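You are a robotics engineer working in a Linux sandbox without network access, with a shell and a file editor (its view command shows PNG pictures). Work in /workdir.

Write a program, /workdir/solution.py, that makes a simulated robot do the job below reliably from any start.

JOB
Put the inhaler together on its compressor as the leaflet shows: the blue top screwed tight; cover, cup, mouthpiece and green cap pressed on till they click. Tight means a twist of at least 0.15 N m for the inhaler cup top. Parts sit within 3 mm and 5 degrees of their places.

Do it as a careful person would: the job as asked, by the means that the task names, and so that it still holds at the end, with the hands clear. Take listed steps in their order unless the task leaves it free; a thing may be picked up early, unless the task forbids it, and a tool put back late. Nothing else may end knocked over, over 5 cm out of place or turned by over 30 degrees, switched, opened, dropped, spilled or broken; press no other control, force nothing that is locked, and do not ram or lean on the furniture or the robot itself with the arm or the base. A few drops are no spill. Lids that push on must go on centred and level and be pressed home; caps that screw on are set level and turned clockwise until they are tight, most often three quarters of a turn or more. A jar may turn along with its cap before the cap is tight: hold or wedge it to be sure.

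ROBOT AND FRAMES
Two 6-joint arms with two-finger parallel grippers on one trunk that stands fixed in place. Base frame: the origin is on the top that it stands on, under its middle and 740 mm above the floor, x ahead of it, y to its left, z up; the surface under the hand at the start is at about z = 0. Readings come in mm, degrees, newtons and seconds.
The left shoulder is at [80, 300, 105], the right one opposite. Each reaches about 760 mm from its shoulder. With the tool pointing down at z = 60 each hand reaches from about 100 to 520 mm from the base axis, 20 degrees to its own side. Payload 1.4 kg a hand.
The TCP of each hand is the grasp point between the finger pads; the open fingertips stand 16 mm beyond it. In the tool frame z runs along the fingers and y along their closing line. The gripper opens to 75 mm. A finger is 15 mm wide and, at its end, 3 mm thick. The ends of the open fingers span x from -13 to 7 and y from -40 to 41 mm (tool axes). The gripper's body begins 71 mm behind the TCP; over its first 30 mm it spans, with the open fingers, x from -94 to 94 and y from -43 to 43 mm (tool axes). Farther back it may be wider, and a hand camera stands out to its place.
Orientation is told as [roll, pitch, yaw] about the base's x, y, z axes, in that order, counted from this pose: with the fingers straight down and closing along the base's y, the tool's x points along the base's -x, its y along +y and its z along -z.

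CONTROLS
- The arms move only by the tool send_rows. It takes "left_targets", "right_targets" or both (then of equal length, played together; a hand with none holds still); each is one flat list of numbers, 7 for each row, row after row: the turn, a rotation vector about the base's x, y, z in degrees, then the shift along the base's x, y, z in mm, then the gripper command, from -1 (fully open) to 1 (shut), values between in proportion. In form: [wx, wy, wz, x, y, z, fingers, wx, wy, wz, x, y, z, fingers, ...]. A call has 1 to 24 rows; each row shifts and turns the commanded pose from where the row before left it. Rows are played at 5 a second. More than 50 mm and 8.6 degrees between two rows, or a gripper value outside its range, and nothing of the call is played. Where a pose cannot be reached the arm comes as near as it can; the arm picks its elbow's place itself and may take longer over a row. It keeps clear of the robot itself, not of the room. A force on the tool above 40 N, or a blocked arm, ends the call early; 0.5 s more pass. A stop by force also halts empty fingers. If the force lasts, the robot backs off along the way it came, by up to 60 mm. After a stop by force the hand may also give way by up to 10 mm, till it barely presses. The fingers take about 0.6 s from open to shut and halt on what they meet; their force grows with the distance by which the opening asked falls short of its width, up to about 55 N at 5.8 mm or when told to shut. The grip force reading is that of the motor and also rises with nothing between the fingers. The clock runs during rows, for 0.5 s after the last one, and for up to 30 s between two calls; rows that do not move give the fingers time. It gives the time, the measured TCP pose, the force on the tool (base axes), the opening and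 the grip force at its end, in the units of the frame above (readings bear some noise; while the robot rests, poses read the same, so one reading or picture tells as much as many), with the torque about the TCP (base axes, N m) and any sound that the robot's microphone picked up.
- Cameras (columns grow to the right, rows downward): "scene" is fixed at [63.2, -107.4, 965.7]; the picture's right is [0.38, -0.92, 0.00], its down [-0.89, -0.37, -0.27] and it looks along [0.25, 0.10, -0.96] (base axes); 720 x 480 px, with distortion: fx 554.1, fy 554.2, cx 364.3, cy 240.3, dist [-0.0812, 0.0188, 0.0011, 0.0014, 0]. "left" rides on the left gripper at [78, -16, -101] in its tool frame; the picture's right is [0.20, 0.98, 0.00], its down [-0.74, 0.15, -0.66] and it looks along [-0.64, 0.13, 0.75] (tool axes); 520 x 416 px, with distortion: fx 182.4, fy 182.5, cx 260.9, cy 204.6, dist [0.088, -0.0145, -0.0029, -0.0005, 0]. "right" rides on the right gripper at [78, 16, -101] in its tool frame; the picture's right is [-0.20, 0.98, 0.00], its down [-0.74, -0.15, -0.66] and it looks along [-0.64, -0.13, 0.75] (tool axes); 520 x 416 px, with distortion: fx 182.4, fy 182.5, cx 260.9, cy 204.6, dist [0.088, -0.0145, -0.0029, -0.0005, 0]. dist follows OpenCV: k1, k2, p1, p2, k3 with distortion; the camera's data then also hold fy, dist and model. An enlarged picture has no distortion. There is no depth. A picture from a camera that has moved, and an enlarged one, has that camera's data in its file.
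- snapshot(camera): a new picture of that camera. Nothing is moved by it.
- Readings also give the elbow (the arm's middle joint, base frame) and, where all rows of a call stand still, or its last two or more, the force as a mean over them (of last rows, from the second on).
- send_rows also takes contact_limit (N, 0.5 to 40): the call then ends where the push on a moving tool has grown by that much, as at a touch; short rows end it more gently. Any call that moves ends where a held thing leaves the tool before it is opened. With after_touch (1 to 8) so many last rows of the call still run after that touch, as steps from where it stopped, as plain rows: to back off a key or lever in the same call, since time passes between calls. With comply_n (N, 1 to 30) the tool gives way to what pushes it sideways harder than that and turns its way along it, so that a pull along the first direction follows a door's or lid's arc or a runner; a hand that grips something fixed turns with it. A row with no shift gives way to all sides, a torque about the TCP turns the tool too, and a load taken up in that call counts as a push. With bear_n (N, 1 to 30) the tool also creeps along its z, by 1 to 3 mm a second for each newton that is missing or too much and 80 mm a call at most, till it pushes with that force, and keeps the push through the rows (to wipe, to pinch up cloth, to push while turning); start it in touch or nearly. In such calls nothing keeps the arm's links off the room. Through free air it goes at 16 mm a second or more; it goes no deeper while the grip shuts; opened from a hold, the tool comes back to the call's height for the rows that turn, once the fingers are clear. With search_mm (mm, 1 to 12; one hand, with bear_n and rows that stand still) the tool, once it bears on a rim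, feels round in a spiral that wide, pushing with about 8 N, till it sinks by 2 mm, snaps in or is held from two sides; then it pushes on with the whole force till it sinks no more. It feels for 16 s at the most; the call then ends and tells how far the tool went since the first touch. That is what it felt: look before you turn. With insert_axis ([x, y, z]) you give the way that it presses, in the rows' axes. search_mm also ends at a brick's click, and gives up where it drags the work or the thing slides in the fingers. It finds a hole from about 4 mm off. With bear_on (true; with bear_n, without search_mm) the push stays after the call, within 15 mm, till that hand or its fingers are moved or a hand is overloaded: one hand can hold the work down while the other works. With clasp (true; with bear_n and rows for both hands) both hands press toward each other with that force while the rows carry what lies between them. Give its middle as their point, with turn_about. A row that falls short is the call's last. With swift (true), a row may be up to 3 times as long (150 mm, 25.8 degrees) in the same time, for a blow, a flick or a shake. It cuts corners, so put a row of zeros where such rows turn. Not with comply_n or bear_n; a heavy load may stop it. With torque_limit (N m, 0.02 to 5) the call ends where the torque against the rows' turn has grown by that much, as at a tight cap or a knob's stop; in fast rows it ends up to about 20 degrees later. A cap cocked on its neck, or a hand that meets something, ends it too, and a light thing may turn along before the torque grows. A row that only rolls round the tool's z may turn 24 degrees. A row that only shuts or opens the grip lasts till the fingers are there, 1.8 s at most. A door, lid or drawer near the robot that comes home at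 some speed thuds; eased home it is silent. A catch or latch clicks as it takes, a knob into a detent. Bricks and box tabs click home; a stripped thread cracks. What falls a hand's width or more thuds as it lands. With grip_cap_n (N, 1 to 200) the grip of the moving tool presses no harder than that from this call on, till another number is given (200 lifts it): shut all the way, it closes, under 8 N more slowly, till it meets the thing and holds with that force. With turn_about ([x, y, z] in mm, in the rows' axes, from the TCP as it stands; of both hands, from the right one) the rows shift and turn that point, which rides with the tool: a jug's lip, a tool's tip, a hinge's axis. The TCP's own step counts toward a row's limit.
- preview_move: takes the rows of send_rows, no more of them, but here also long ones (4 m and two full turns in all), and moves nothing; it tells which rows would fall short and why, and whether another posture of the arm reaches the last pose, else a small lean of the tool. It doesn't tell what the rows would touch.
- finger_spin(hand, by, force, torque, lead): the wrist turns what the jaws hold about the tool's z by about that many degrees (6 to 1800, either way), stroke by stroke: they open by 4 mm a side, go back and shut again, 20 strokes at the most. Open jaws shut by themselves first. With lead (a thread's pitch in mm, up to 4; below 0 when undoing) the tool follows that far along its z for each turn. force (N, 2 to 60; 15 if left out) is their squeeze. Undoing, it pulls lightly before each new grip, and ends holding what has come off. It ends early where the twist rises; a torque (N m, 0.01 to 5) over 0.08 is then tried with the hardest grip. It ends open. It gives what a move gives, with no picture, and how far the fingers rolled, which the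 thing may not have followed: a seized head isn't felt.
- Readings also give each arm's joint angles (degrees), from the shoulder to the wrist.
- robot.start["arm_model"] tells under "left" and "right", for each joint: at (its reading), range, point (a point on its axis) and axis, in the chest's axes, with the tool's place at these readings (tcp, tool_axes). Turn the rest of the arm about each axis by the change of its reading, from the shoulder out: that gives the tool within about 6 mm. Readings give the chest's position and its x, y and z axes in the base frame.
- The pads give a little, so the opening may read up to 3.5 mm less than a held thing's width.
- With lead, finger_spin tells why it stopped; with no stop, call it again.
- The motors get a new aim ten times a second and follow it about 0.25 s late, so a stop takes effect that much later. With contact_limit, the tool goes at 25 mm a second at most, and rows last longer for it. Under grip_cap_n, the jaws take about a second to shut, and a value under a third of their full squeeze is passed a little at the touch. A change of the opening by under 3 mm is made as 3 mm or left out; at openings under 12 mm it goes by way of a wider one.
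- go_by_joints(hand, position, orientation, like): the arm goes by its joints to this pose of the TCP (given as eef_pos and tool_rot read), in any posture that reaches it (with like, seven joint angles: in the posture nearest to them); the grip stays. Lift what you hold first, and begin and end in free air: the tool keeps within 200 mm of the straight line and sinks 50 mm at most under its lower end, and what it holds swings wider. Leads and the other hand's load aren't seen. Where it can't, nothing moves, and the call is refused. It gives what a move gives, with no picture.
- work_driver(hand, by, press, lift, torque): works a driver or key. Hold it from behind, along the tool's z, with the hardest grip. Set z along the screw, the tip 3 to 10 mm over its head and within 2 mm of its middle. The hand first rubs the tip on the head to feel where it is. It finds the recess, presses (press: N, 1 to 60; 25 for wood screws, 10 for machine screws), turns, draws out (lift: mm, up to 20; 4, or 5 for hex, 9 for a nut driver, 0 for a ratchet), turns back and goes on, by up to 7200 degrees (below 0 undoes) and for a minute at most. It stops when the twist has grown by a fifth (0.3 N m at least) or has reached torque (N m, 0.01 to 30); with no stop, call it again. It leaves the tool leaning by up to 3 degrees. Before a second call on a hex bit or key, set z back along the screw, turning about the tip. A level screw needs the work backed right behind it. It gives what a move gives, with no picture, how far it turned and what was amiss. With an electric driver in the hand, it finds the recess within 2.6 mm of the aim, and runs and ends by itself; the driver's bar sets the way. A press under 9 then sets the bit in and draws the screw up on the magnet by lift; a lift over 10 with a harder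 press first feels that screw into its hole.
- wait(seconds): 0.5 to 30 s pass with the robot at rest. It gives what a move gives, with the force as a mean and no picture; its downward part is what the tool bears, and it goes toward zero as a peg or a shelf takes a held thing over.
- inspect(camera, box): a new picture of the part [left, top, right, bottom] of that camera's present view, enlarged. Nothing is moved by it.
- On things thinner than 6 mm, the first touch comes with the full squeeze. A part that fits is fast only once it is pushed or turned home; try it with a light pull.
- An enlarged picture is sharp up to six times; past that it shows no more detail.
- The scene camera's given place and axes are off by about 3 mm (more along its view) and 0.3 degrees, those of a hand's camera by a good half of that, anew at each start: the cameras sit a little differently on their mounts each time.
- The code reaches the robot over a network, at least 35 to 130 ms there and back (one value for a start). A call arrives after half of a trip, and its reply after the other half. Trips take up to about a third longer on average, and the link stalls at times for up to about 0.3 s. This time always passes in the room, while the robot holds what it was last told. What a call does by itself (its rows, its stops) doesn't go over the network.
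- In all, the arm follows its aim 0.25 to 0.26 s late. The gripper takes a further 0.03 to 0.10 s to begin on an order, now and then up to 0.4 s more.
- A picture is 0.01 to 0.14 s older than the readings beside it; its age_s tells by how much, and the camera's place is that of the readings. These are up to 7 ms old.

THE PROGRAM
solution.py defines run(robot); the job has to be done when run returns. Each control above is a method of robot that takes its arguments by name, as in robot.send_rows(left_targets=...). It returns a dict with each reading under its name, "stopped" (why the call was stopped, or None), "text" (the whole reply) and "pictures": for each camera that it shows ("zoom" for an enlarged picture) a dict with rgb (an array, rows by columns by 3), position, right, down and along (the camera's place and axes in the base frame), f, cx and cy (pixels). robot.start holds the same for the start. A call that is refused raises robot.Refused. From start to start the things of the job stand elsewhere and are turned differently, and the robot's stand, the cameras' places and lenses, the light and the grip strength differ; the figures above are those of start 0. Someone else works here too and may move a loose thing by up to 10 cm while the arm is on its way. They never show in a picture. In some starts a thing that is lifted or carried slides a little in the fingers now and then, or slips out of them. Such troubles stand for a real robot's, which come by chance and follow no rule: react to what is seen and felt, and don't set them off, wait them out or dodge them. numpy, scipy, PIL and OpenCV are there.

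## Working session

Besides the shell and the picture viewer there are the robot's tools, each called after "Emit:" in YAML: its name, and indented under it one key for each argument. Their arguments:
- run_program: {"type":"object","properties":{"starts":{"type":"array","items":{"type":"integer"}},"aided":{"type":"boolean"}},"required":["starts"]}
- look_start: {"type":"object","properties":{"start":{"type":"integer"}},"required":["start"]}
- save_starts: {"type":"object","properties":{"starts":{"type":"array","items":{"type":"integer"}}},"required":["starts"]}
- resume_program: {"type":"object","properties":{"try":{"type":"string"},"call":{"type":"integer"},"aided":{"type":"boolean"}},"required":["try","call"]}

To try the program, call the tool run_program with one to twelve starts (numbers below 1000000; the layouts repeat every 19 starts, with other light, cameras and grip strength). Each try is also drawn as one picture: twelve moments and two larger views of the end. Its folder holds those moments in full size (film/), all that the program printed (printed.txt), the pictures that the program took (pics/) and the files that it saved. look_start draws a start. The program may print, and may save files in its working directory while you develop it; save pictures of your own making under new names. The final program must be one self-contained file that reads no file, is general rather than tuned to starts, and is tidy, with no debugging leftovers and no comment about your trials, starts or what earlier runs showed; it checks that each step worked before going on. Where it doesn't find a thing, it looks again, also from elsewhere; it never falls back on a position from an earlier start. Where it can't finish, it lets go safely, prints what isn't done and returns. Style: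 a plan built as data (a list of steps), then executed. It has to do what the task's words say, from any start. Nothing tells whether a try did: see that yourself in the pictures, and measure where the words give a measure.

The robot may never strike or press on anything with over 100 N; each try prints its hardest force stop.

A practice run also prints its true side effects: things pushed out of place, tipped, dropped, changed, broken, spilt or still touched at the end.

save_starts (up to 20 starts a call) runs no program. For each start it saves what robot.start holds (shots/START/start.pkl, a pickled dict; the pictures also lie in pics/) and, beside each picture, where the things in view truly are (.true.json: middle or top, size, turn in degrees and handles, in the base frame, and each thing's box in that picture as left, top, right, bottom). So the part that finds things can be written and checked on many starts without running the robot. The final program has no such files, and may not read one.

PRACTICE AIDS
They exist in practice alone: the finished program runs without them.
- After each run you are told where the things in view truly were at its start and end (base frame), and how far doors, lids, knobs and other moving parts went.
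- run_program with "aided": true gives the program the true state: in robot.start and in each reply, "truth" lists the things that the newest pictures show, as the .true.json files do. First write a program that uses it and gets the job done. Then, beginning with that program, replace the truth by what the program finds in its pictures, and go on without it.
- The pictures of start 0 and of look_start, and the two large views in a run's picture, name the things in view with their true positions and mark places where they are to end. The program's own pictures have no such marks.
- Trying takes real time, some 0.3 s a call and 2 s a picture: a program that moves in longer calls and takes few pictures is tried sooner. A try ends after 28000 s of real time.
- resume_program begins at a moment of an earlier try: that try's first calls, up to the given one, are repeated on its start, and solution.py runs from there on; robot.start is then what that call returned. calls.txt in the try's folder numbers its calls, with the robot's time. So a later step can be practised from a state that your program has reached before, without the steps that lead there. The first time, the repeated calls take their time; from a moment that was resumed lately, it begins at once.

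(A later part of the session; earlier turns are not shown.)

```bash
cd /workdir && cat src/eyes.py
```

```text
# ---------------------------------------------------------------- looking

FOUND = 0.45
FINDING_ORDER = ("cone", "cap", "top", "filter", "mouthpiece", "cover", "cup")
WORK_AREA = corners(range(125, 500, 25), range(-425, 426, 25), (20, 70))


def robot_screen(hand, q, width=75.0):
    T, joints, _ = chain(hand, q)
    middles = np.vstack([hand_middles(hand, T, width), LINK_BALLS[:, :6] @ joints, FOOT[hand], FOOT[hand] - 60 * UP])
    return Balls(np.column_stack([middles, np.r_[HAND_BALLS[hand][:, 3], LINK_BALLS[:, 6], 50, 45]])), np.eye(4)


def around(point, reach):
    return point + corners(*[(-reach, reach)] * 3)


def nearest_turn(P, like):
    """A round part's pose, turned about its own axis to be most like another."""
    return pose(swing(like[:3, 2], P[:3, 2]) @ like[:3, :3], P[:3, 3])


class Eyes:
    """Takes pictures, and from them keeps the world and the arms' errors up to date."""

    def __init__(self, rig, world):
        self.rig, self.world = rig, world
        self.lenses = {camera: View(pic) for camera, pic in rig.robot.start["pictures"].items()}
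        self.casts = {camera: np.zeros(3, np.float32) for camera in self.lenses}
        self.mounts = {hand: inv(arm.told) @ self.lenses[hand].told for hand, arm in rig.arms.items()}

    def view(self, camera, points=None):
        """A new picture, enlarged on some points if they are given."""
        lens = self.place(camera, self.lenses[camera])
        view = View(self.rig.picture(camera, None if points is None else lens.box(points)), self.casts[camera])
        if camera in SIDE:
            self.rig.arms[camera].told = view.told @ inv(self.mounts[camera])
        return self.place(camera, view)

    def place(self, camera, view):
        """Give a view its best known pose, and the parts of the robot that stand before it."""
        arms = self.rig.arms
        view.T = arms[camera].tool @ self.mounts[camera] if camera in arms else self.lenses[camera].T
        view.screens = [(hand_shape(arm.read("opening")), arm.tool) for arm in arms.values()]
        view.screens += [robot_screen(hand, arm.q, arm.read("opening")) for hand, arm in arms.items() if hand != camera]
        return view

    def obstacles(self, skip=()):
        """What may hide an edge: the things that stand about, and those in the hands."""
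        held = [(SHAPES[arm.held.name], arm.tool @ arm.held.grip) for arm in self.rig.arms.values()
                if arm.held and arm.held.name not in skip]
        return self.world.things(skip=(*skip, "board", "leaflet", "plates")) + held

    def balance(self, camera, view):
        cast = colour_cast(view, self.world)
        self.casts[camera] = self.casts[camera] + cast
        view.features -= cast

    def correct(self, arm, items, others, pivot, noise, enough=0.4, sign=-1.0):
        """Learn an arm's error from things that its camera sees (sign -1), or that it holds (sign 1)."""
        rates = np.vstack([joint_rates(arm.hand, arm.q, pivot), np.eye(3, 6)]).T
        sight = np.r_[unit(pivot - items[0][0].eye), 0, 0, 0]
        noise = np.diag(np.repeat(noise, 3)) ** 2 + np.outer(sight, sight) * (0.005 * math.dist(pivot, items[0][0].eye)) ** 2
        spread = rates @ arm.doubt @ rates.T + noise
        sizes, ways = np.linalg.eigh(spread)
        result = fit(items, (ways * np.sqrt(sizes)).T, pivot, others, searches=3)
        if result.support < enough or result.count < 25:
            return False
        gain = arm.doubt @ rates.T @ np.linalg.inv(spread)
        arm.error = arm.error + sign * gain @ np.r_[apply(result.move, pivot) - pivot, turn_of(result.move[:3, :3])]
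        arm.doubt = arm.doubt - gain @ (spread - result.spread) @ gain.T
        return True

    def get_bearings(self, arm):
        """A wide picture from the hand, set right by the things in it."""
        world, view = self.world, self.view(arm.hand)
        loose = [name for name in ("board", *PARTS) if name in world.places and name not in (*world.fitted, "cup")]
        items = [(view, SHAPES[name], world.places[name], 1.0 if name == "board" else 0.5) for name in loose]
        items += assembly_items([view], world, world.places["compressor"]) if "compressor" in world.places else []
        others = self.obstacles(skip=(*loose, "compressor", *world.fitted))
        for _ in range(2):
            if self.correct(arm, items, others, apply(arm.tool, (0, 0, STANDOFF)), (1.2, 0.3)):
                break
            arm.doubt = arm.doubt + 3 * DRIFT
        self.balance(arm.hand, self.place(arm.hand, view))
        return view

    def sight_assembly(self, arm, name, points):
        """Set an arm right by the compressor, with a close picture of some points. Gives that picture."""
        world = self.world
        views = [self.get_bearings(arm), self.view(arm.hand, points())]
        if arm.held:
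            self.check_grip(arm, views[1])
        items = assembly_items(views, world, world.places["compressor"])
        pivot = world.seat(name)[:3, 3] + UP * PARTS[name].sink
        if not self.correct(arm, items, self.obstacles(skip=("compressor", *world.fitted)), pivot, (0.2, 0.2), 0.3):
            world.doubted.add("compressor")
            raise Setback("the compressor isn't where it was")
        return self.place(arm.hand, views[1])

    def overview(self, points):
        """The scene camera's picture of the compressor and some points, set right by the compressor; or None."""
        T = self.world.places["compressor"]
        view = self.view("scene", np.vstack([apply(T, corners((-88, 88), (-58, 58), [DECK])), points]))
        result = fit(assembly_items([view], self.world, T), motions_of(np.diag([2, 2, 0.3]), [UP]), T[:3, 3],
                     self.obstacles(skip=("compressor", *self.world.fitted)))
        view.T = inv(result.move) @ view.T
        return view if result.support > 0.55 and result.count > 40 else None

    def sight_seat(self, arm, name):
        """Bring the known places of a held part and of its seat into agreement with the pictures."""
        def held():
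            return apply(arm.tool @ arm.held.grip, PARTS[name].points)

        self.sight_assembly(arm, name, lambda: np.vstack([held(), around(self.world.seat(name)[:3, 3], 18)]))
        view = self.overview(held())
        if view and view.sees(held()).mean() > 0.5:
            T = arm.tool @ arm.held.grip
            self.correct(arm, [(view, SHAPES[name], T, 1.0)], self.obstacles(skip=(name,)), T[:3, 3], (0.6, 0.8), sign=1.0)

    def check_grip(self, arm, view=None):
        """See how the part sits between the fingers; it may have slid."""
        name, part = arm.held.name, PARTS[arm.held.name]
        arm.check_hold()
        view = view or self.view(arm.hand, apply(arm.tool @ arm.held.grip, part.points * 1.3))
        tool = arm.tool
        T, (x, y, z) = tool @ arm.held.grip, tool[:3, :3].T
        results = []
        for slide in (1.0, 3.0):
            turns = [x * 1.2, y * 5.0 * slide, z * 1.2] + ([] if part.round else [T[:3, 2] * 4.0])
            results.append(fit([(view, part.shape, T, 1.0)], motions_of([x * 2.2 * slide, y * 1.2, z * 2.2 * slide], turns),
                               tool[:3, 3], self.obstacles(skip=(name,))))
        result = results[1] if results[1].support > results[0].support + 0.07 else results[0]
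        if result.support > 0.25:
            arm.held = arm.held._replace(grip=inv(tool) @ result.move @ T)

    def check_part(self, arm, name):
        """Look closely at a part that the hand is about to take; False if it isn't where it was."""
        if self.world.on_seat(name):
            self.check_seat(arm, name)
            return True
        self.get_bearings(arm)
        part, T = PARTS[name], self.world.places[name]
        spot = apply(T, part.shape.centre)
        sighting = recognise(self.view(arm.hand, around(spot, part.shape.radius)), self.world, name, spot, [T], 20.0)
        if sighting.score < FOUND:
            del self.world.places[name]
            return False
        found = max((sighting.T @ flip for flip in part.flips), key=lambda P: P[:3, 2] @ T[:3, 2])
        self.world.put(name, nearest_turn(found, T) if part.round else found)
        return True

    def find_on_seat(self, view, name):
        """Look for a part on its seat or just above it."""
        part, seat, best = PARTS[name], self.world.seat(name), Sighting(None, 0.25)
        motions = motions_of(np.diag([1.0, 1.0, 2.5]), list(np.eye(3)[:2] * 3.0) + ([] if part.round else [UP * 6.0]))
        if part.round:
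            seats = [seat]
        elif self.world.on_seat(name):
            seats = [pose(levelled(self.world.places[name])[:3, :3], seat[:3, 3])]
        else:
            seats = seat @ TURNS
        for T, rise in itertools.product(seats, np.arange(0, part.sink + 1, 5.0)):
            T = shifted(T, UP * rise)
            result = fit([(view, part.shape, T, 1.0)], motions, T[:3, 3], self.obstacles(skip=(name,)))
            score = result.support * min(1.0, result.count / 20) - 0.003 * rise
            best = max(best, Sighting(result.move @ T, score), key=lambda s: s.score)
        return best

    def check_seat(self, arm, name):
        """Look how a part that has been let go sits on the compressor."""
        points = apply(self.world.seat(name), PARTS[name].points)
        view = self.sight_assembly(arm, name, lambda: np.vstack([points - UP * 12, points + UP * 12]))
        sighting = self.find_on_seat(view, name)
        if sighting.T is None:
            self.world.places.pop(name, None)
            raise Setback(f"the {name} isn't on its seat")
        T = self.world.places.get(name, sighting.T)
        self.world.put(name, nearest_turn(sighting.T, T) if PARTS[name].round else sighting.T)

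    def survey(self, camera, names):
        """Look for things from where a camera stands."""
        world, arm = self.world, self.rig.arms.get(camera)
        wide = self.get_bearings(arm) if arm and "board" in world.places else self.view(camera)
        if "board" not in world.places:
            found = find_board(wide)
            if not found:
                return
            world.put("board", found[0])
            self.lenses[camera].T = wide.T = found[1] @ wide.T
            self.balance(camera, wide)
        if "compressor" in names:
            self.find_compressor(camera, wide)
        if "compressor" in world.places:
            if "leaflet" not in world.places:
                world.put("leaflet", find_leaflet(wide, world))
            for name in [name for name in FINDING_ORDER if name in names]:
                self.find_part(camera, wide, name)

    def find_compressor(self, camera, wide):
        world, fits = self.world, []
        guesses = [T for name, T in world.places.items() if name == "compressor"] + compressor_guesses(wide)
        for middle in guesses[:1 + ("compressor" in world.places)]:
            view = self.view(camera, apply(middle, corners((-110, 110), (-80, 80), (0, 90 + 15 * len(world.fitted)))))
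            for T in guesses:
                result = fit(assembly_items([view], world, T), motions_of(np.diag([4, 4, 0.5]), [UP * 3]), T[:3, 3])
                T = levelled(result.move @ T)
                fits.append((result, T, view.sees(apply(T, corners((SOCKET, SPIGOT), (-10, 10), [DECK + 5]))).all()))
        most = max(result.count for result, _, _ in fits) + 1
        score, T, whole = max(((result.support * min(1.0, 0.3 + result.count / most), T, whole)
                               for result, T, whole in fits), key=lambda f: f[0])
        if score > 0.5 and whole:
            world.put("compressor", T)

    def find_part(self, camera, wide, name):
        world, best = self.world, Sighting(None, FOUND)
        if name in world.handled:
            sighting = self.find_on_seat(self.view(camera, around(world.seat(name)[:3, 3] + UP * 20, 42)), name)
            best = max(best, sighting._replace(score=sighting.score + 0.1), key=lambda s: s.score)
        for height in (20.0, DECK + 12) if name in world.handled else (20.0,):
            for spot in part_spots(wide, world, name, height):
                if best.score < 0.58:
                    best = max(best, recognise(self.view(camera, around(spot, 42)), world, name, spot), key=lambda s: s.score)
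        if best.T is not None:
            world.put(name, best.T)
```

```bash
cd /workdir && cat src/plan.py src/arm.py
```

```text
# ---------------------------------------------------------------- planning holds and ways

STANDOFF, HOVER, FULL_PUSH = 42.0, 12.0, 24.0
FINGER_ENDS = np.array([(7.0, 0, 16), (-6.0, 0, 16)])
TURNS = pose(spin(2, np.arange(0, 360, 15.0)))


def dislike(value, needed, ample):
    """Nothing where a margin is ample, rising steeply to where it is just enough, and endless below that."""
    lack = np.clip((ample - value) / (ample - needed), 0, 1)
    return np.where(value < needed, np.inf, lack ** 2 + 3 * lack ** 8)


def pad_margin(points):
    """How far points in the tool's frame lie within the outline of the finger pads."""
    x, z = points[..., 0], points[..., 2]
    return np.min([7 - x, 16 - z, (x + 19 - 0.875 * z) / 1.33, z + 12], 0)


class Holds:
    """The ways to hold a part across its axis. tools[k, turn] are in the part's frame."""

    def __init__(self, part):
        found, stoutest = [], max(band[0] for band in part.bands)
        for (radius, low, high), lean in itertools.product(part.bands, range(-170, 181, 10)):
            R, wall = tool_axes(0, lean), np.outer(np.arange(low + 0.5, high - 0.5, 0.5), UP)
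            for height in np.arange(low - 12, high + 16, np.clip((high - low) / 12, 1.0, 3.0 if part.round else 1.5)):
                tcps = corners(np.arange(-14, 15.0), [0], [height])
                touch = np.min([np.clip((pad_margin((wall - tcps[:, None] + UP * off) @ R) - 0.5) / 4, 0, 1).sum(1) * 0.5
                                for off in (-1.5, 1.5)], 0)
                beyond = ((tcps[:, None] + FINGER_ENDS @ R.T)[..., 0] * np.sign(lean)).max(1)
                touch *= (beyond < 0.73 * stoutest) | (abs(R[0, 2]) < 0.6)
                k = np.argmax(np.minimum(touch, 13) - 0.12 * np.abs(tcps[:, 0] + 3 * R[0, 0]))
                if touch[k] > 1.0:
                    found.append((pose(R, tcps[k]), 2 * radius, 1.5 * dislike(touch[k], 0.0, 11.0)))
        for s, beyond in itertools.product((1, -1) if part.length else (), (0.45 * stoutest, 0.7 * stoutest)):
            found.append((pose(axes((1, 0, 0), (0, s, 0)), (beyond - 16, 0, part.length / 2)), part.length, 1.0))
        tools, self.widths, costs = map(np.array, zip(*found))
        self.tools, self.costs = TURNS @ tools[:, None], costs[:, None]

        def room(opened, off=0.0):
            middles = hand_middles("left", self.tools[:, :1] if part.round else self.tools, self.widths[:, None] + opened)
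            return (part.shape.depth(middles + UP * off) - HAND_BALLS["left"][:, 3]).min(-1) + np.zeros(len(TURNS))

        self.costs = self.costs + np.where((room(0.0) < -0.3) | (room(part.play) < 1.5), np.inf, 0.0)
        self.costs += 0.8 * sum(np.minimum(room(0.0, off), room(0.0, -off)) < -0.3 for off in (1.0, 2.0))
        self.costs += 0.0 if part.round else dislike(room(part.play), 0.5, 4.5)
        usable = np.isfinite(self.costs).any(1)
        self.tools, self.widths, self.costs = self.tools[usable], self.widths[usable], self.costs[usable]


HOLDS = functools.lru_cache(None)(lambda name: Holds(PARTS[name]))


def robot_room(arm, points):
    """Distance from points to the robot's pole, its feet and its other arm."""
    other = arm.rig.arms[OTHER[arm.hand]]
    T, joints, _ = chain(other.hand, other.q)
    rods = [(np.zeros(3), UP * 1000, 30), (np.zeros(3), UP, 55), *((foot * (1, 1, 0), foot, 45) for foot in FOOT.values()),
            (joints[1], joints[2], 48), (joints[2], joints[3], 48), (joints[3], joints[4], 45),
            (joints[4], apply(T, (-35, 0, -70)), 62), (apply(T, (-20, 0, -70)), apply(T, (0, 0, -10)), 45),
            (joints[4], apply(T, (88, 0, -105)), 38)]
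    return np.min([off_segment(points, a, b) - radius for a, b, radius in rods], 0)


def clearance(world, arm, q, width, skip=()):
    """The room left round the fingertips and round the rest of the arm, for many postures."""
    T, joints, _ = chain(arm.hand, q + arm.error[:6])
    hand, links = hand_middles(arm.hand, T, width) + arm.error[6:], LINK_BALLS[6:, :6] @ joints
    radii = np.r_[HAND_BALLS[arm.hand][:, 3], LINK_BALLS[6:, 6]]
    room = world.room(np.concatenate([hand, links], -2), skip) - radii
    own = np.minimum(robot_room(arm, hand[:, FINGERTIPS - 2:]), off_segment(hand[:, FINGERTIPS - 2:], joints[:, None, 1], joints[:, None, 2]) - 45)
    own = np.concatenate([own, robot_room(arm, links[:, 3:]) - 10], 1) - np.r_[radii[FINGERTIPS - 2:-8], radii[-5:]]
    return room[:, :FINGERTIPS].min(1), np.minimum(room[:, FINGERTIPS:].min(1), own.min(1) - 8)


def camera_height(tool):
    return tool[..., 2, :] @ (78.0, 0.0, -101.0, 1.0)


def strain(world, arm, name, P, among=True, seated=False):
    """How awkward each hold is for a part at pose P; endless where the arm can't take it."""
    part, holds = PARTS[name], HOLDS(name)
    tools = P @ holds.tools
    slope = np.abs(tools[..., 2, 1])
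    cost = np.where(among & (slope < 0.45) & (tools[..., 2, 2] < 0.1), holds.costs + 8 * slope ** 2, np.inf)

    def add(judge):
        live = np.isfinite(cost)
        if live.any():
            cost[live] += judge(tools[live], np.broadcast_to(holds.widths[:, None], live.shape)[live])

    def reach(T, _):
        q = arm.joints_at(T)
        ends = backed(T, STANDOFF), shifted(T, UP * (part.sink + HOVER if seated else 25.0))
        spare = np.min([joint_room(q)] + [joint_room(arm.joints_at(end)) + 2 for end in ends], 0)
        toll = dislike(spare, 2.5, 14.0) + 0.3 * dislike(q[:, 2], 30.0, 70.0) + 0.4 * (1 + T[:, 2, 2])
        if seated:
            toll += dislike(camera_height(T) - DECK, -70.0, 30.0)
        if seated and part.clicks:
            lead = lead_for(arm.hand, q, -UP * FULL_PUSH)
            toll += dislike(joint_room(q + lead), -6.0, 8.0) + np.abs(lead).max(1) / 40
        return toll

    def room(opened, back, needed):
        def judge(T, width):
            tips, rest = clearance(world, arm, arm.joints_at(backed(T, back)), width + opened, (name,))
            return (dislike(tips, needed, needed + 6.0) + dislike(rest, 2.5, 24.0)) / 2
        return judge

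    for judge in (reach, room(part.play, 0.0, -0.5), room(0.0, 0.0, -0.5), room(part.play, STANDOFF / 2, 1.5),
                  room(part.play, STANDOFF, 1.5)):
        add(judge)
    return np.max([np.roll(cost, k, 1) for k in range(1 + seated * part.stroke // 15)], 0)


def free_spots(world, name, count=4):
    """Roomy, flat places for setting a part down on its way."""
    grid = corners(np.arange(170.0, 430.0, 10.0), np.arange(-260.0, 261.0, 10.0), [0]).reshape(26, 53, 3)
    room = np.min([np.minimum(SHAPES[n].depth(apply(inv(T), grid + UP * 20)), 90) for n, T in world.places.items()
                   if n not in (name, "board", "plates")], 0)
    score = np.where(np.abs(world.inside_board(grid)) > PARTS[name].shape.radius + 8, room, 0)
    spots = [grid[i, j] for value, i, j in peaks(score - 0.06 * np.abs(grid[..., 1]), count, 9) if value > 35]
    return [spot + UP * world.level(spot) for spot in spots]


Move = namedtuple("Move", "arm hold width start pick goal final")


def plan_move(world, arms, name, set_aside=False, stop_cost=3.0):
    """The first move of the best series that takes a part to its seat, if need be by way of stops for a new hold.

    A stop is on the table or, for a part that isn't round, loosely on its seat and turned another way.
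    """
    part, holds = PARTS[name], HOLDS(name)

    def strains(P, **options):
        return np.array([strain(world, arm, name, P, **options) for arm in arms])

    def merged(cost):
        return cost.min(-1, keepdims=True) if part.round else cost

    holder = next((a for a, arm in enumerate(arms) if arm.held), None)
    if holder is None:
        starts = [world.places[name] @ flip for flip in part.flips]
        tables = [strains(P) for P in starts]
    else:
        starts, tables = [arms[holder].tool @ arms[holder].held.grip], [np.full((len(arms), *holds.costs.shape), np.inf)]
        tables[0][holder][arms[holder].held.hold] = 0.0
    stations, seat = starts + [world.seat(name)], len(starts)
    tables.append(strains(stations[seat], seated=True))
    taking, fitting = merged(np.min(tables[:seat], 0)), merged(tables[seat])
    direct = (taking + fitting).min()
    if set_aside or direct > taking.min() + fitting.min() + stop_cost or not np.isfinite(direct):
        among = np.isfinite(taking.min(0)) | np.isfinite(fitting.min(0))
        for turning in () if part.round or set_aside else TURNS[2::2]:
            stations.append(stations[seat] @ turning)
            tables.append(strains(stations[-1], among=among, seated=True))
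        for spot, (R, height, steady) in itertools.product(free_spots(world, name), part.rests):
            for yaw in range(0, 360 * bool(steady), 360 if part.round and R[2, 2] > 0.99 else 45):
                P = pose(spin(2, yaw) @ R, spot + UP * height)
                stations.append(shifted(P, (spot - apply(P, part.shape.centre)) * (1, 1, 0)))
                tables.append(strains(stations[-1], among=among))
    flat = np.array([merged(table).ravel() for table in tables])
    legs = np.array([(row + flat).min(1) for row in flat]) + stop_cost
    left, following = dijkstra(np.where(np.isfinite(legs), legs, 0), indices=seat, return_predecessors=True)
    start = np.argmin(left[:seat])
    to = seat + 1 + np.argmin(np.r_[legs[start, seat + 1:], np.inf]) if set_aside else following[start]
    if not seat <= to < len(stations) or not np.isfinite(legs[start, to]):
        raise Setback(f"no way to take the {name} to its place")
    a, k, both = np.unravel_index(np.argmin(flat[start] + flat[to]), fitting.shape)
    first, last = (tables[s][a, k].argmin() if part.round else both for s in (start, to))
    pick, place = stations[start] @ holds.tools[k, first], stations[to] @ holds.tools[k, last]
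    return Move(arms[a], (k, first), holds.widths[k], stations[start], pick, place @ inv(pick) @ stations[start], to == seat)


def plan_strokes(world, arms, name, band):
    """The arm and its tool poses for the widest clockwise stroke that turns a part on its seat."""
    holds, P = HOLDS(name), world.seat(name)
    among = np.isclose(holds.widths, 2 * band[0])[:, None]
    best = (-np.inf,)
    for arm in arms:
        cost = strain(world, arm, name, P, among)
        worst = cost
        for steps in range(1, 14):
            worst = np.maximum(worst, np.roll(cost, steps, 1))
            k, first = np.unravel_index(np.argmin(worst), worst.shape)
            best = max(best, (0.35 * steps - worst[k, first], arm, P @ holds.tools[k, first], 15.0 * steps), key=lambda b: b[0])
    if len(best) == 1:
        raise Setback(f"no way to turn the {name}")
    return best[1:]


def route(world, arm, goal, wanted=22.0):
    """Corners of a way through free air to a posture, with whatever the hand holds."""
    start, skip = arm.q, (arm.held.name,) if arm.held else ()
    weights = np.array([1.3, 1.2, 1.0, 0.7, 0.6, 0.4])

    def room(q):
        tips, rest = clearance(world, arm, q, arm.width if not arm.held else arm.held.width, skip)
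        if arm.held:
            T = arm.tool_at(q) @ arm.held.grip
            points = PARTS[arm.held.name].points[::4] @ np.swapaxes(T[:, :3, :3], 1, 2) + T[:, None, :3, 3]
            tips = np.minimum(tips, world.room(points, skip).min(1))
        return np.min([tips, rest, arm.tool_at(q)[:, 2, 3] - 75], 0)

    ends = np.array([start, goal])
    end_room, end_places = room(ends), arm.tool_at(ends)[:, :3, 3]

    def free(q):
        away = np.linalg.norm(arm.tool_at(q)[:, None, :3, 3] - end_places, axis=-1)
        return room(q) >= np.minimum(wanted, (end_room - 3.0 + wanted / 60 * np.maximum(away - 8, 0)).min(1))

    rng = np.random.default_rng(1)
    nodes = start + (goal - start) * rng.choice([0, 0, 0.25, 0.5, 0.75, 1, 1], (500, 1))
    nodes = nodes + rng.normal(size=nodes.shape) * rng.choice([6, 14, 28], (500, 1)) - (0, 8, 4, 4, 0, 0)
    nodes = np.vstack([arm.joints_at(shifted(arm.tool_at(ends), UP * rise)) for rise in (30, 60, 100)] + [nodes])
    nodes = np.clip(nodes, JOINT_LOW + 3, JOINT_HIGH - 3)
    nodes = np.vstack([ends, nodes[free(nodes)][:160]])
    lengths = np.linalg.norm((nodes[:, None] - nodes) * weights, axis=-1) + 12.0
    checked = set()
    for _ in range(400):
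        _, following = dijkstra(lengths, indices=1, return_predecessors=True)
        path = [0]
        while path[-1] > 1 or len(path) == 1:
            path.append(following[path[-1]])
        if path[-1] < 0:
            break
        for a, b in zip(path, path[1:]):
            if (a, b) not in checked and not free(np.linspace(nodes[a], nodes[b], int(lengths[a, b] / 1.5))).all():
                lengths[a, b] = lengths[b, a] = 0
                break
            checked.add((a, b))
        else:
            return nodes[path[1:]]
    if wanted > 5:
        return route(world, arm, goal, wanted / 2)
    raise Setback(f"no free way for the {arm.hand} arm")


# ---------------------------------------------------------------- the arms

class Setback(Exception):
    """A move or a step did not go as planned."""


class Rig:
    """The robot with its latest readings and what it has heard."""

    def __init__(self, robot):
        self.robot, self.readings, self.clicks = robot, dict(robot.start), 0
        self.arms = {hand: Arm(self, hand) for hand in SIDE}

    def call(self, control, **arguments):
        reply = getattr(self.robot, control)(**arguments)
        self.readings.update(reply)
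        for hand, arm in self.arms.items():
            if f"{hand}_eef_pos" in reply:
                arm.update()
        self.clicks += any(sound in str(reply.get("heard")) for sound in ("snap", "click"))
        return reply

    def picture(self, camera, box=None):
        if box is None:
            reply = self.call("snapshot", camera=camera)
        else:
            reply = self.call("inspect", camera=camera, box=[float(b) for b in box])
        return next(iter(reply["pictures"].values()))


class Arm:
    """One arm. It is aimed past its goal by the slack that friction leaves in each joint.

    error holds what pictures have taught about it: an offset for each joint's reading and a shift.
    """

    def __init__(self, rig, hand):
        self.rig, self.hand = rig, hand
        self.update()
        self.aim, self.width, self.held = self.q, 75.0, None
        self.slack, self.droop = np.array([0.38, 0.7, 0.85, 0.85, 0.5, 0.5]), np.array([0, 0.1, 0.1, 0.1, 0, 0])
        self.error, self.doubt = np.zeros(9), np.diag([0.8, 0.6, 0.8, 1.5, 1.5, 2.5, 4.0, 4.0, 2.0]) ** 2

    def read(self, name):
        return self.rig.readings[f"{self.hand}_{name}"]

    def update(self):
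        turning = Rotation.from_euler("xyz", self.read("tool_rot"), degrees=True).as_matrix()
        self.told = pose(turning @ TOOL_DOWN, self.read("eef_pos"))

    @property
    def q(self):
        return joints_for(self.hand, self.told)

    @property
    def tool(self):
        return self.tool_at(self.q)

    def tool_at(self, q):
        return shifted(chain(self.hand, q + self.error[:6])[0], self.error[6:])

    def joints_at(self, T):
        return joints_for(self.hand, shifted(T, -self.error[6:])) - self.error[:6]

    def take_aim(self):
        """Make the commanded pose known again, after the start or a stop."""
        q = np.clip(self.q, JOINT_LOW, JOINT_HIGH)
        T = chain(self.hand, q)[0]
        angles = Rotation.from_matrix(T[:3, :3] @ TOOL_DOWN).as_euler("xyz", degrees=True)
        try:
            self.rig.call("go_by_joints", hand=self.hand, position=T[:3, 3].tolist(), orientation=angles.tolist())
        except self.rig.robot.Refused:
            pass
        self.aim = q

    def play(self, aims, last_width=None, **options):
        """Send the joints' aims, one row each, or more where the step is too long for one."""
        aims = np.vstack([self.aim, np.clip(aims, JOINT_LOW, JOINT_HIGH)])
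        rows = []
        for a, b in zip(aims, aims[1:]):
            far, wide = gap(*chain(self.hand, [a, b])[0])
            tools = chain(self.hand, np.linspace(a, b, 2 + int(max(far / 44.0, wide / 7.6))))[0]
            rows += [np.r_[turn_of(B[:3, :3] @ A[:3, :3].T), B[:3, 3] - A[:3, 3], 1.0 - self.width / 37.5]
                     for A, B in zip(tools, tools[1:])]
        if last_width is not None:
            self.width = last_width
            rows += [np.r_[np.zeros(6), 1.0 - last_width / 37.5]] * 2
        for k in range(0, len(rows), 24):
            targets = {f"{self.hand}_targets": np.ravel(rows[k:k + 24]).tolist()}
            stopped = self.rig.call("send_rows", **targets, **options)["stopped"]
            if stopped:
                self.take_aim()
                raise Setback(f"the {self.hand} arm stopped: {stopped}")
        self.aim = aims[-1]

    def follow(self, corners, pace=1.0, lead=0.0, **options):
        """Go through joint postures, easing in and out."""
        path = np.vstack([self.q, corners])
        path = np.vstack([np.linspace(a, b, 6)[:-1] for a, b in zip(path, path[1:])] + [path[-1]])
        tools = chain(self.hand, path)[0]
        length = np.r_[0, np.cumsum([max(np.divide(gap(A, B), (26.0, 4.5))) + 1e-9 for A, B in zip(tools, tools[1:])])]
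        s = np.linspace(0, 1, int(length[-1] / pace + 2 * math.sqrt(length[-1] / pace)) + 3)
        s = (s + s * s * (3 - 2 * s)) / 2
        goals = np.column_stack([np.interp(s * length[-1], length, joint) for joint in path.T])
        ways, stuck = [np.zeros(6)], goals[0]
        for goal in goals[1:]:
            moved = np.abs(goal - stuck) > 0.06
            ways.append(np.where(moved, np.sign(goal - stuck), ways[-1]))
            stuck = np.where(moved, goal, stuck)
        aims = goals + np.array(ways) * self.slack - self.droop + np.outer(s, np.broadcast_to(lead, 6))
        self.doubt = self.doubt + DRIFT * min(1.0, 0.015 + length[-1] / 16)
        self.play(np.vstack([aims[1:], aims[-1], aims[-1]]), **options)
        return ways[-1] * (np.abs(goals[-1] - goals[-3]) > 0.15)

    def go(self, corners, pace=1.0):
        """Follow a way through free air and learn the joints' slack from where they come to rest."""
        way = self.follow(corners, pace)
        miss = self.q - np.atleast_2d(corners)[-1]
        if np.abs(miss).max() > 3.5:
            self.take_aim()
            raise Setback(f"the {self.hand} arm fell short")
        miss = np.clip(miss, -0.6, 0.6)
        self.slack, self.droop = self.slack - 0.1 * miss * way, self.droop + 0.1 * miss * np.abs(way)

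    def line(self, *tools):
        """Joint postures along straight lines through these tool poses."""
        tools = [self.tool, *tools]
        way = self.joints_at(np.array([blend(A, B, s) for A, B in zip(tools, tools[1:]) for s in (1 / 3, 2 / 3, 1)]))
        if joint_room(way).min() < -1.5:
            raise Setback(f"out of the {self.hand} arm's reach")
        return way

    def trim(self, point, goal, within):
        """Bring a point of the tool over a goal with small kicks of the wrist."""
        for _ in range(5):
            miss = (goal - apply(self.tool, point))[:2]
            if np.linalg.norm(miss) < within:
                break
            q = self.q
            rates = joint_rates(self.hand, q, apply(self.told, point))[3:5, :2].T
            step = np.zeros(6)
            step[3:5] = np.clip(np.linalg.solve(rates.T @ rates + 0.1 * np.eye(2), rates.T @ miss), -1.0, 1.0)
            kick = np.sign(step) * (np.abs(step) > 0.07) * self.slack
            self.play(q + step - self.droop + np.outer([1.7, 0.5, 0.5], kick))

    def check_hold(self):
        """Make sure by the fingers' opening that the part is still between them."""
        held = self.held
        if not -4.5 < self.read("opening") - held.width < 2.5:
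            self.held = None
            raise Setback(f"the {held.name} isn't in the hand")

    def fingers(self, width, force=None):
        """Open or shut the fingers and wait till they stand still."""
        self.play([self.q - self.droop], min(width, 75.0), **({} if force is None else {"grip_cap_n": force}))
        for _ in range(4 if force else 0):
            before = self.read("opening")
            self.play([self.aim])
            if abs(self.read("opening") - before) < 0.3:
                break


DRIFT = np.diag([0.25, 0.25, 0.3, 0.7, 0.9, 1.4, 1.5, 1.5, 1.5]) ** 2
PARKED = {hand: joints_for(hand, pose(tool_axes(70 * s, 10), (130, 490 * s, 150))) for hand, s in SIDE.items()}
```

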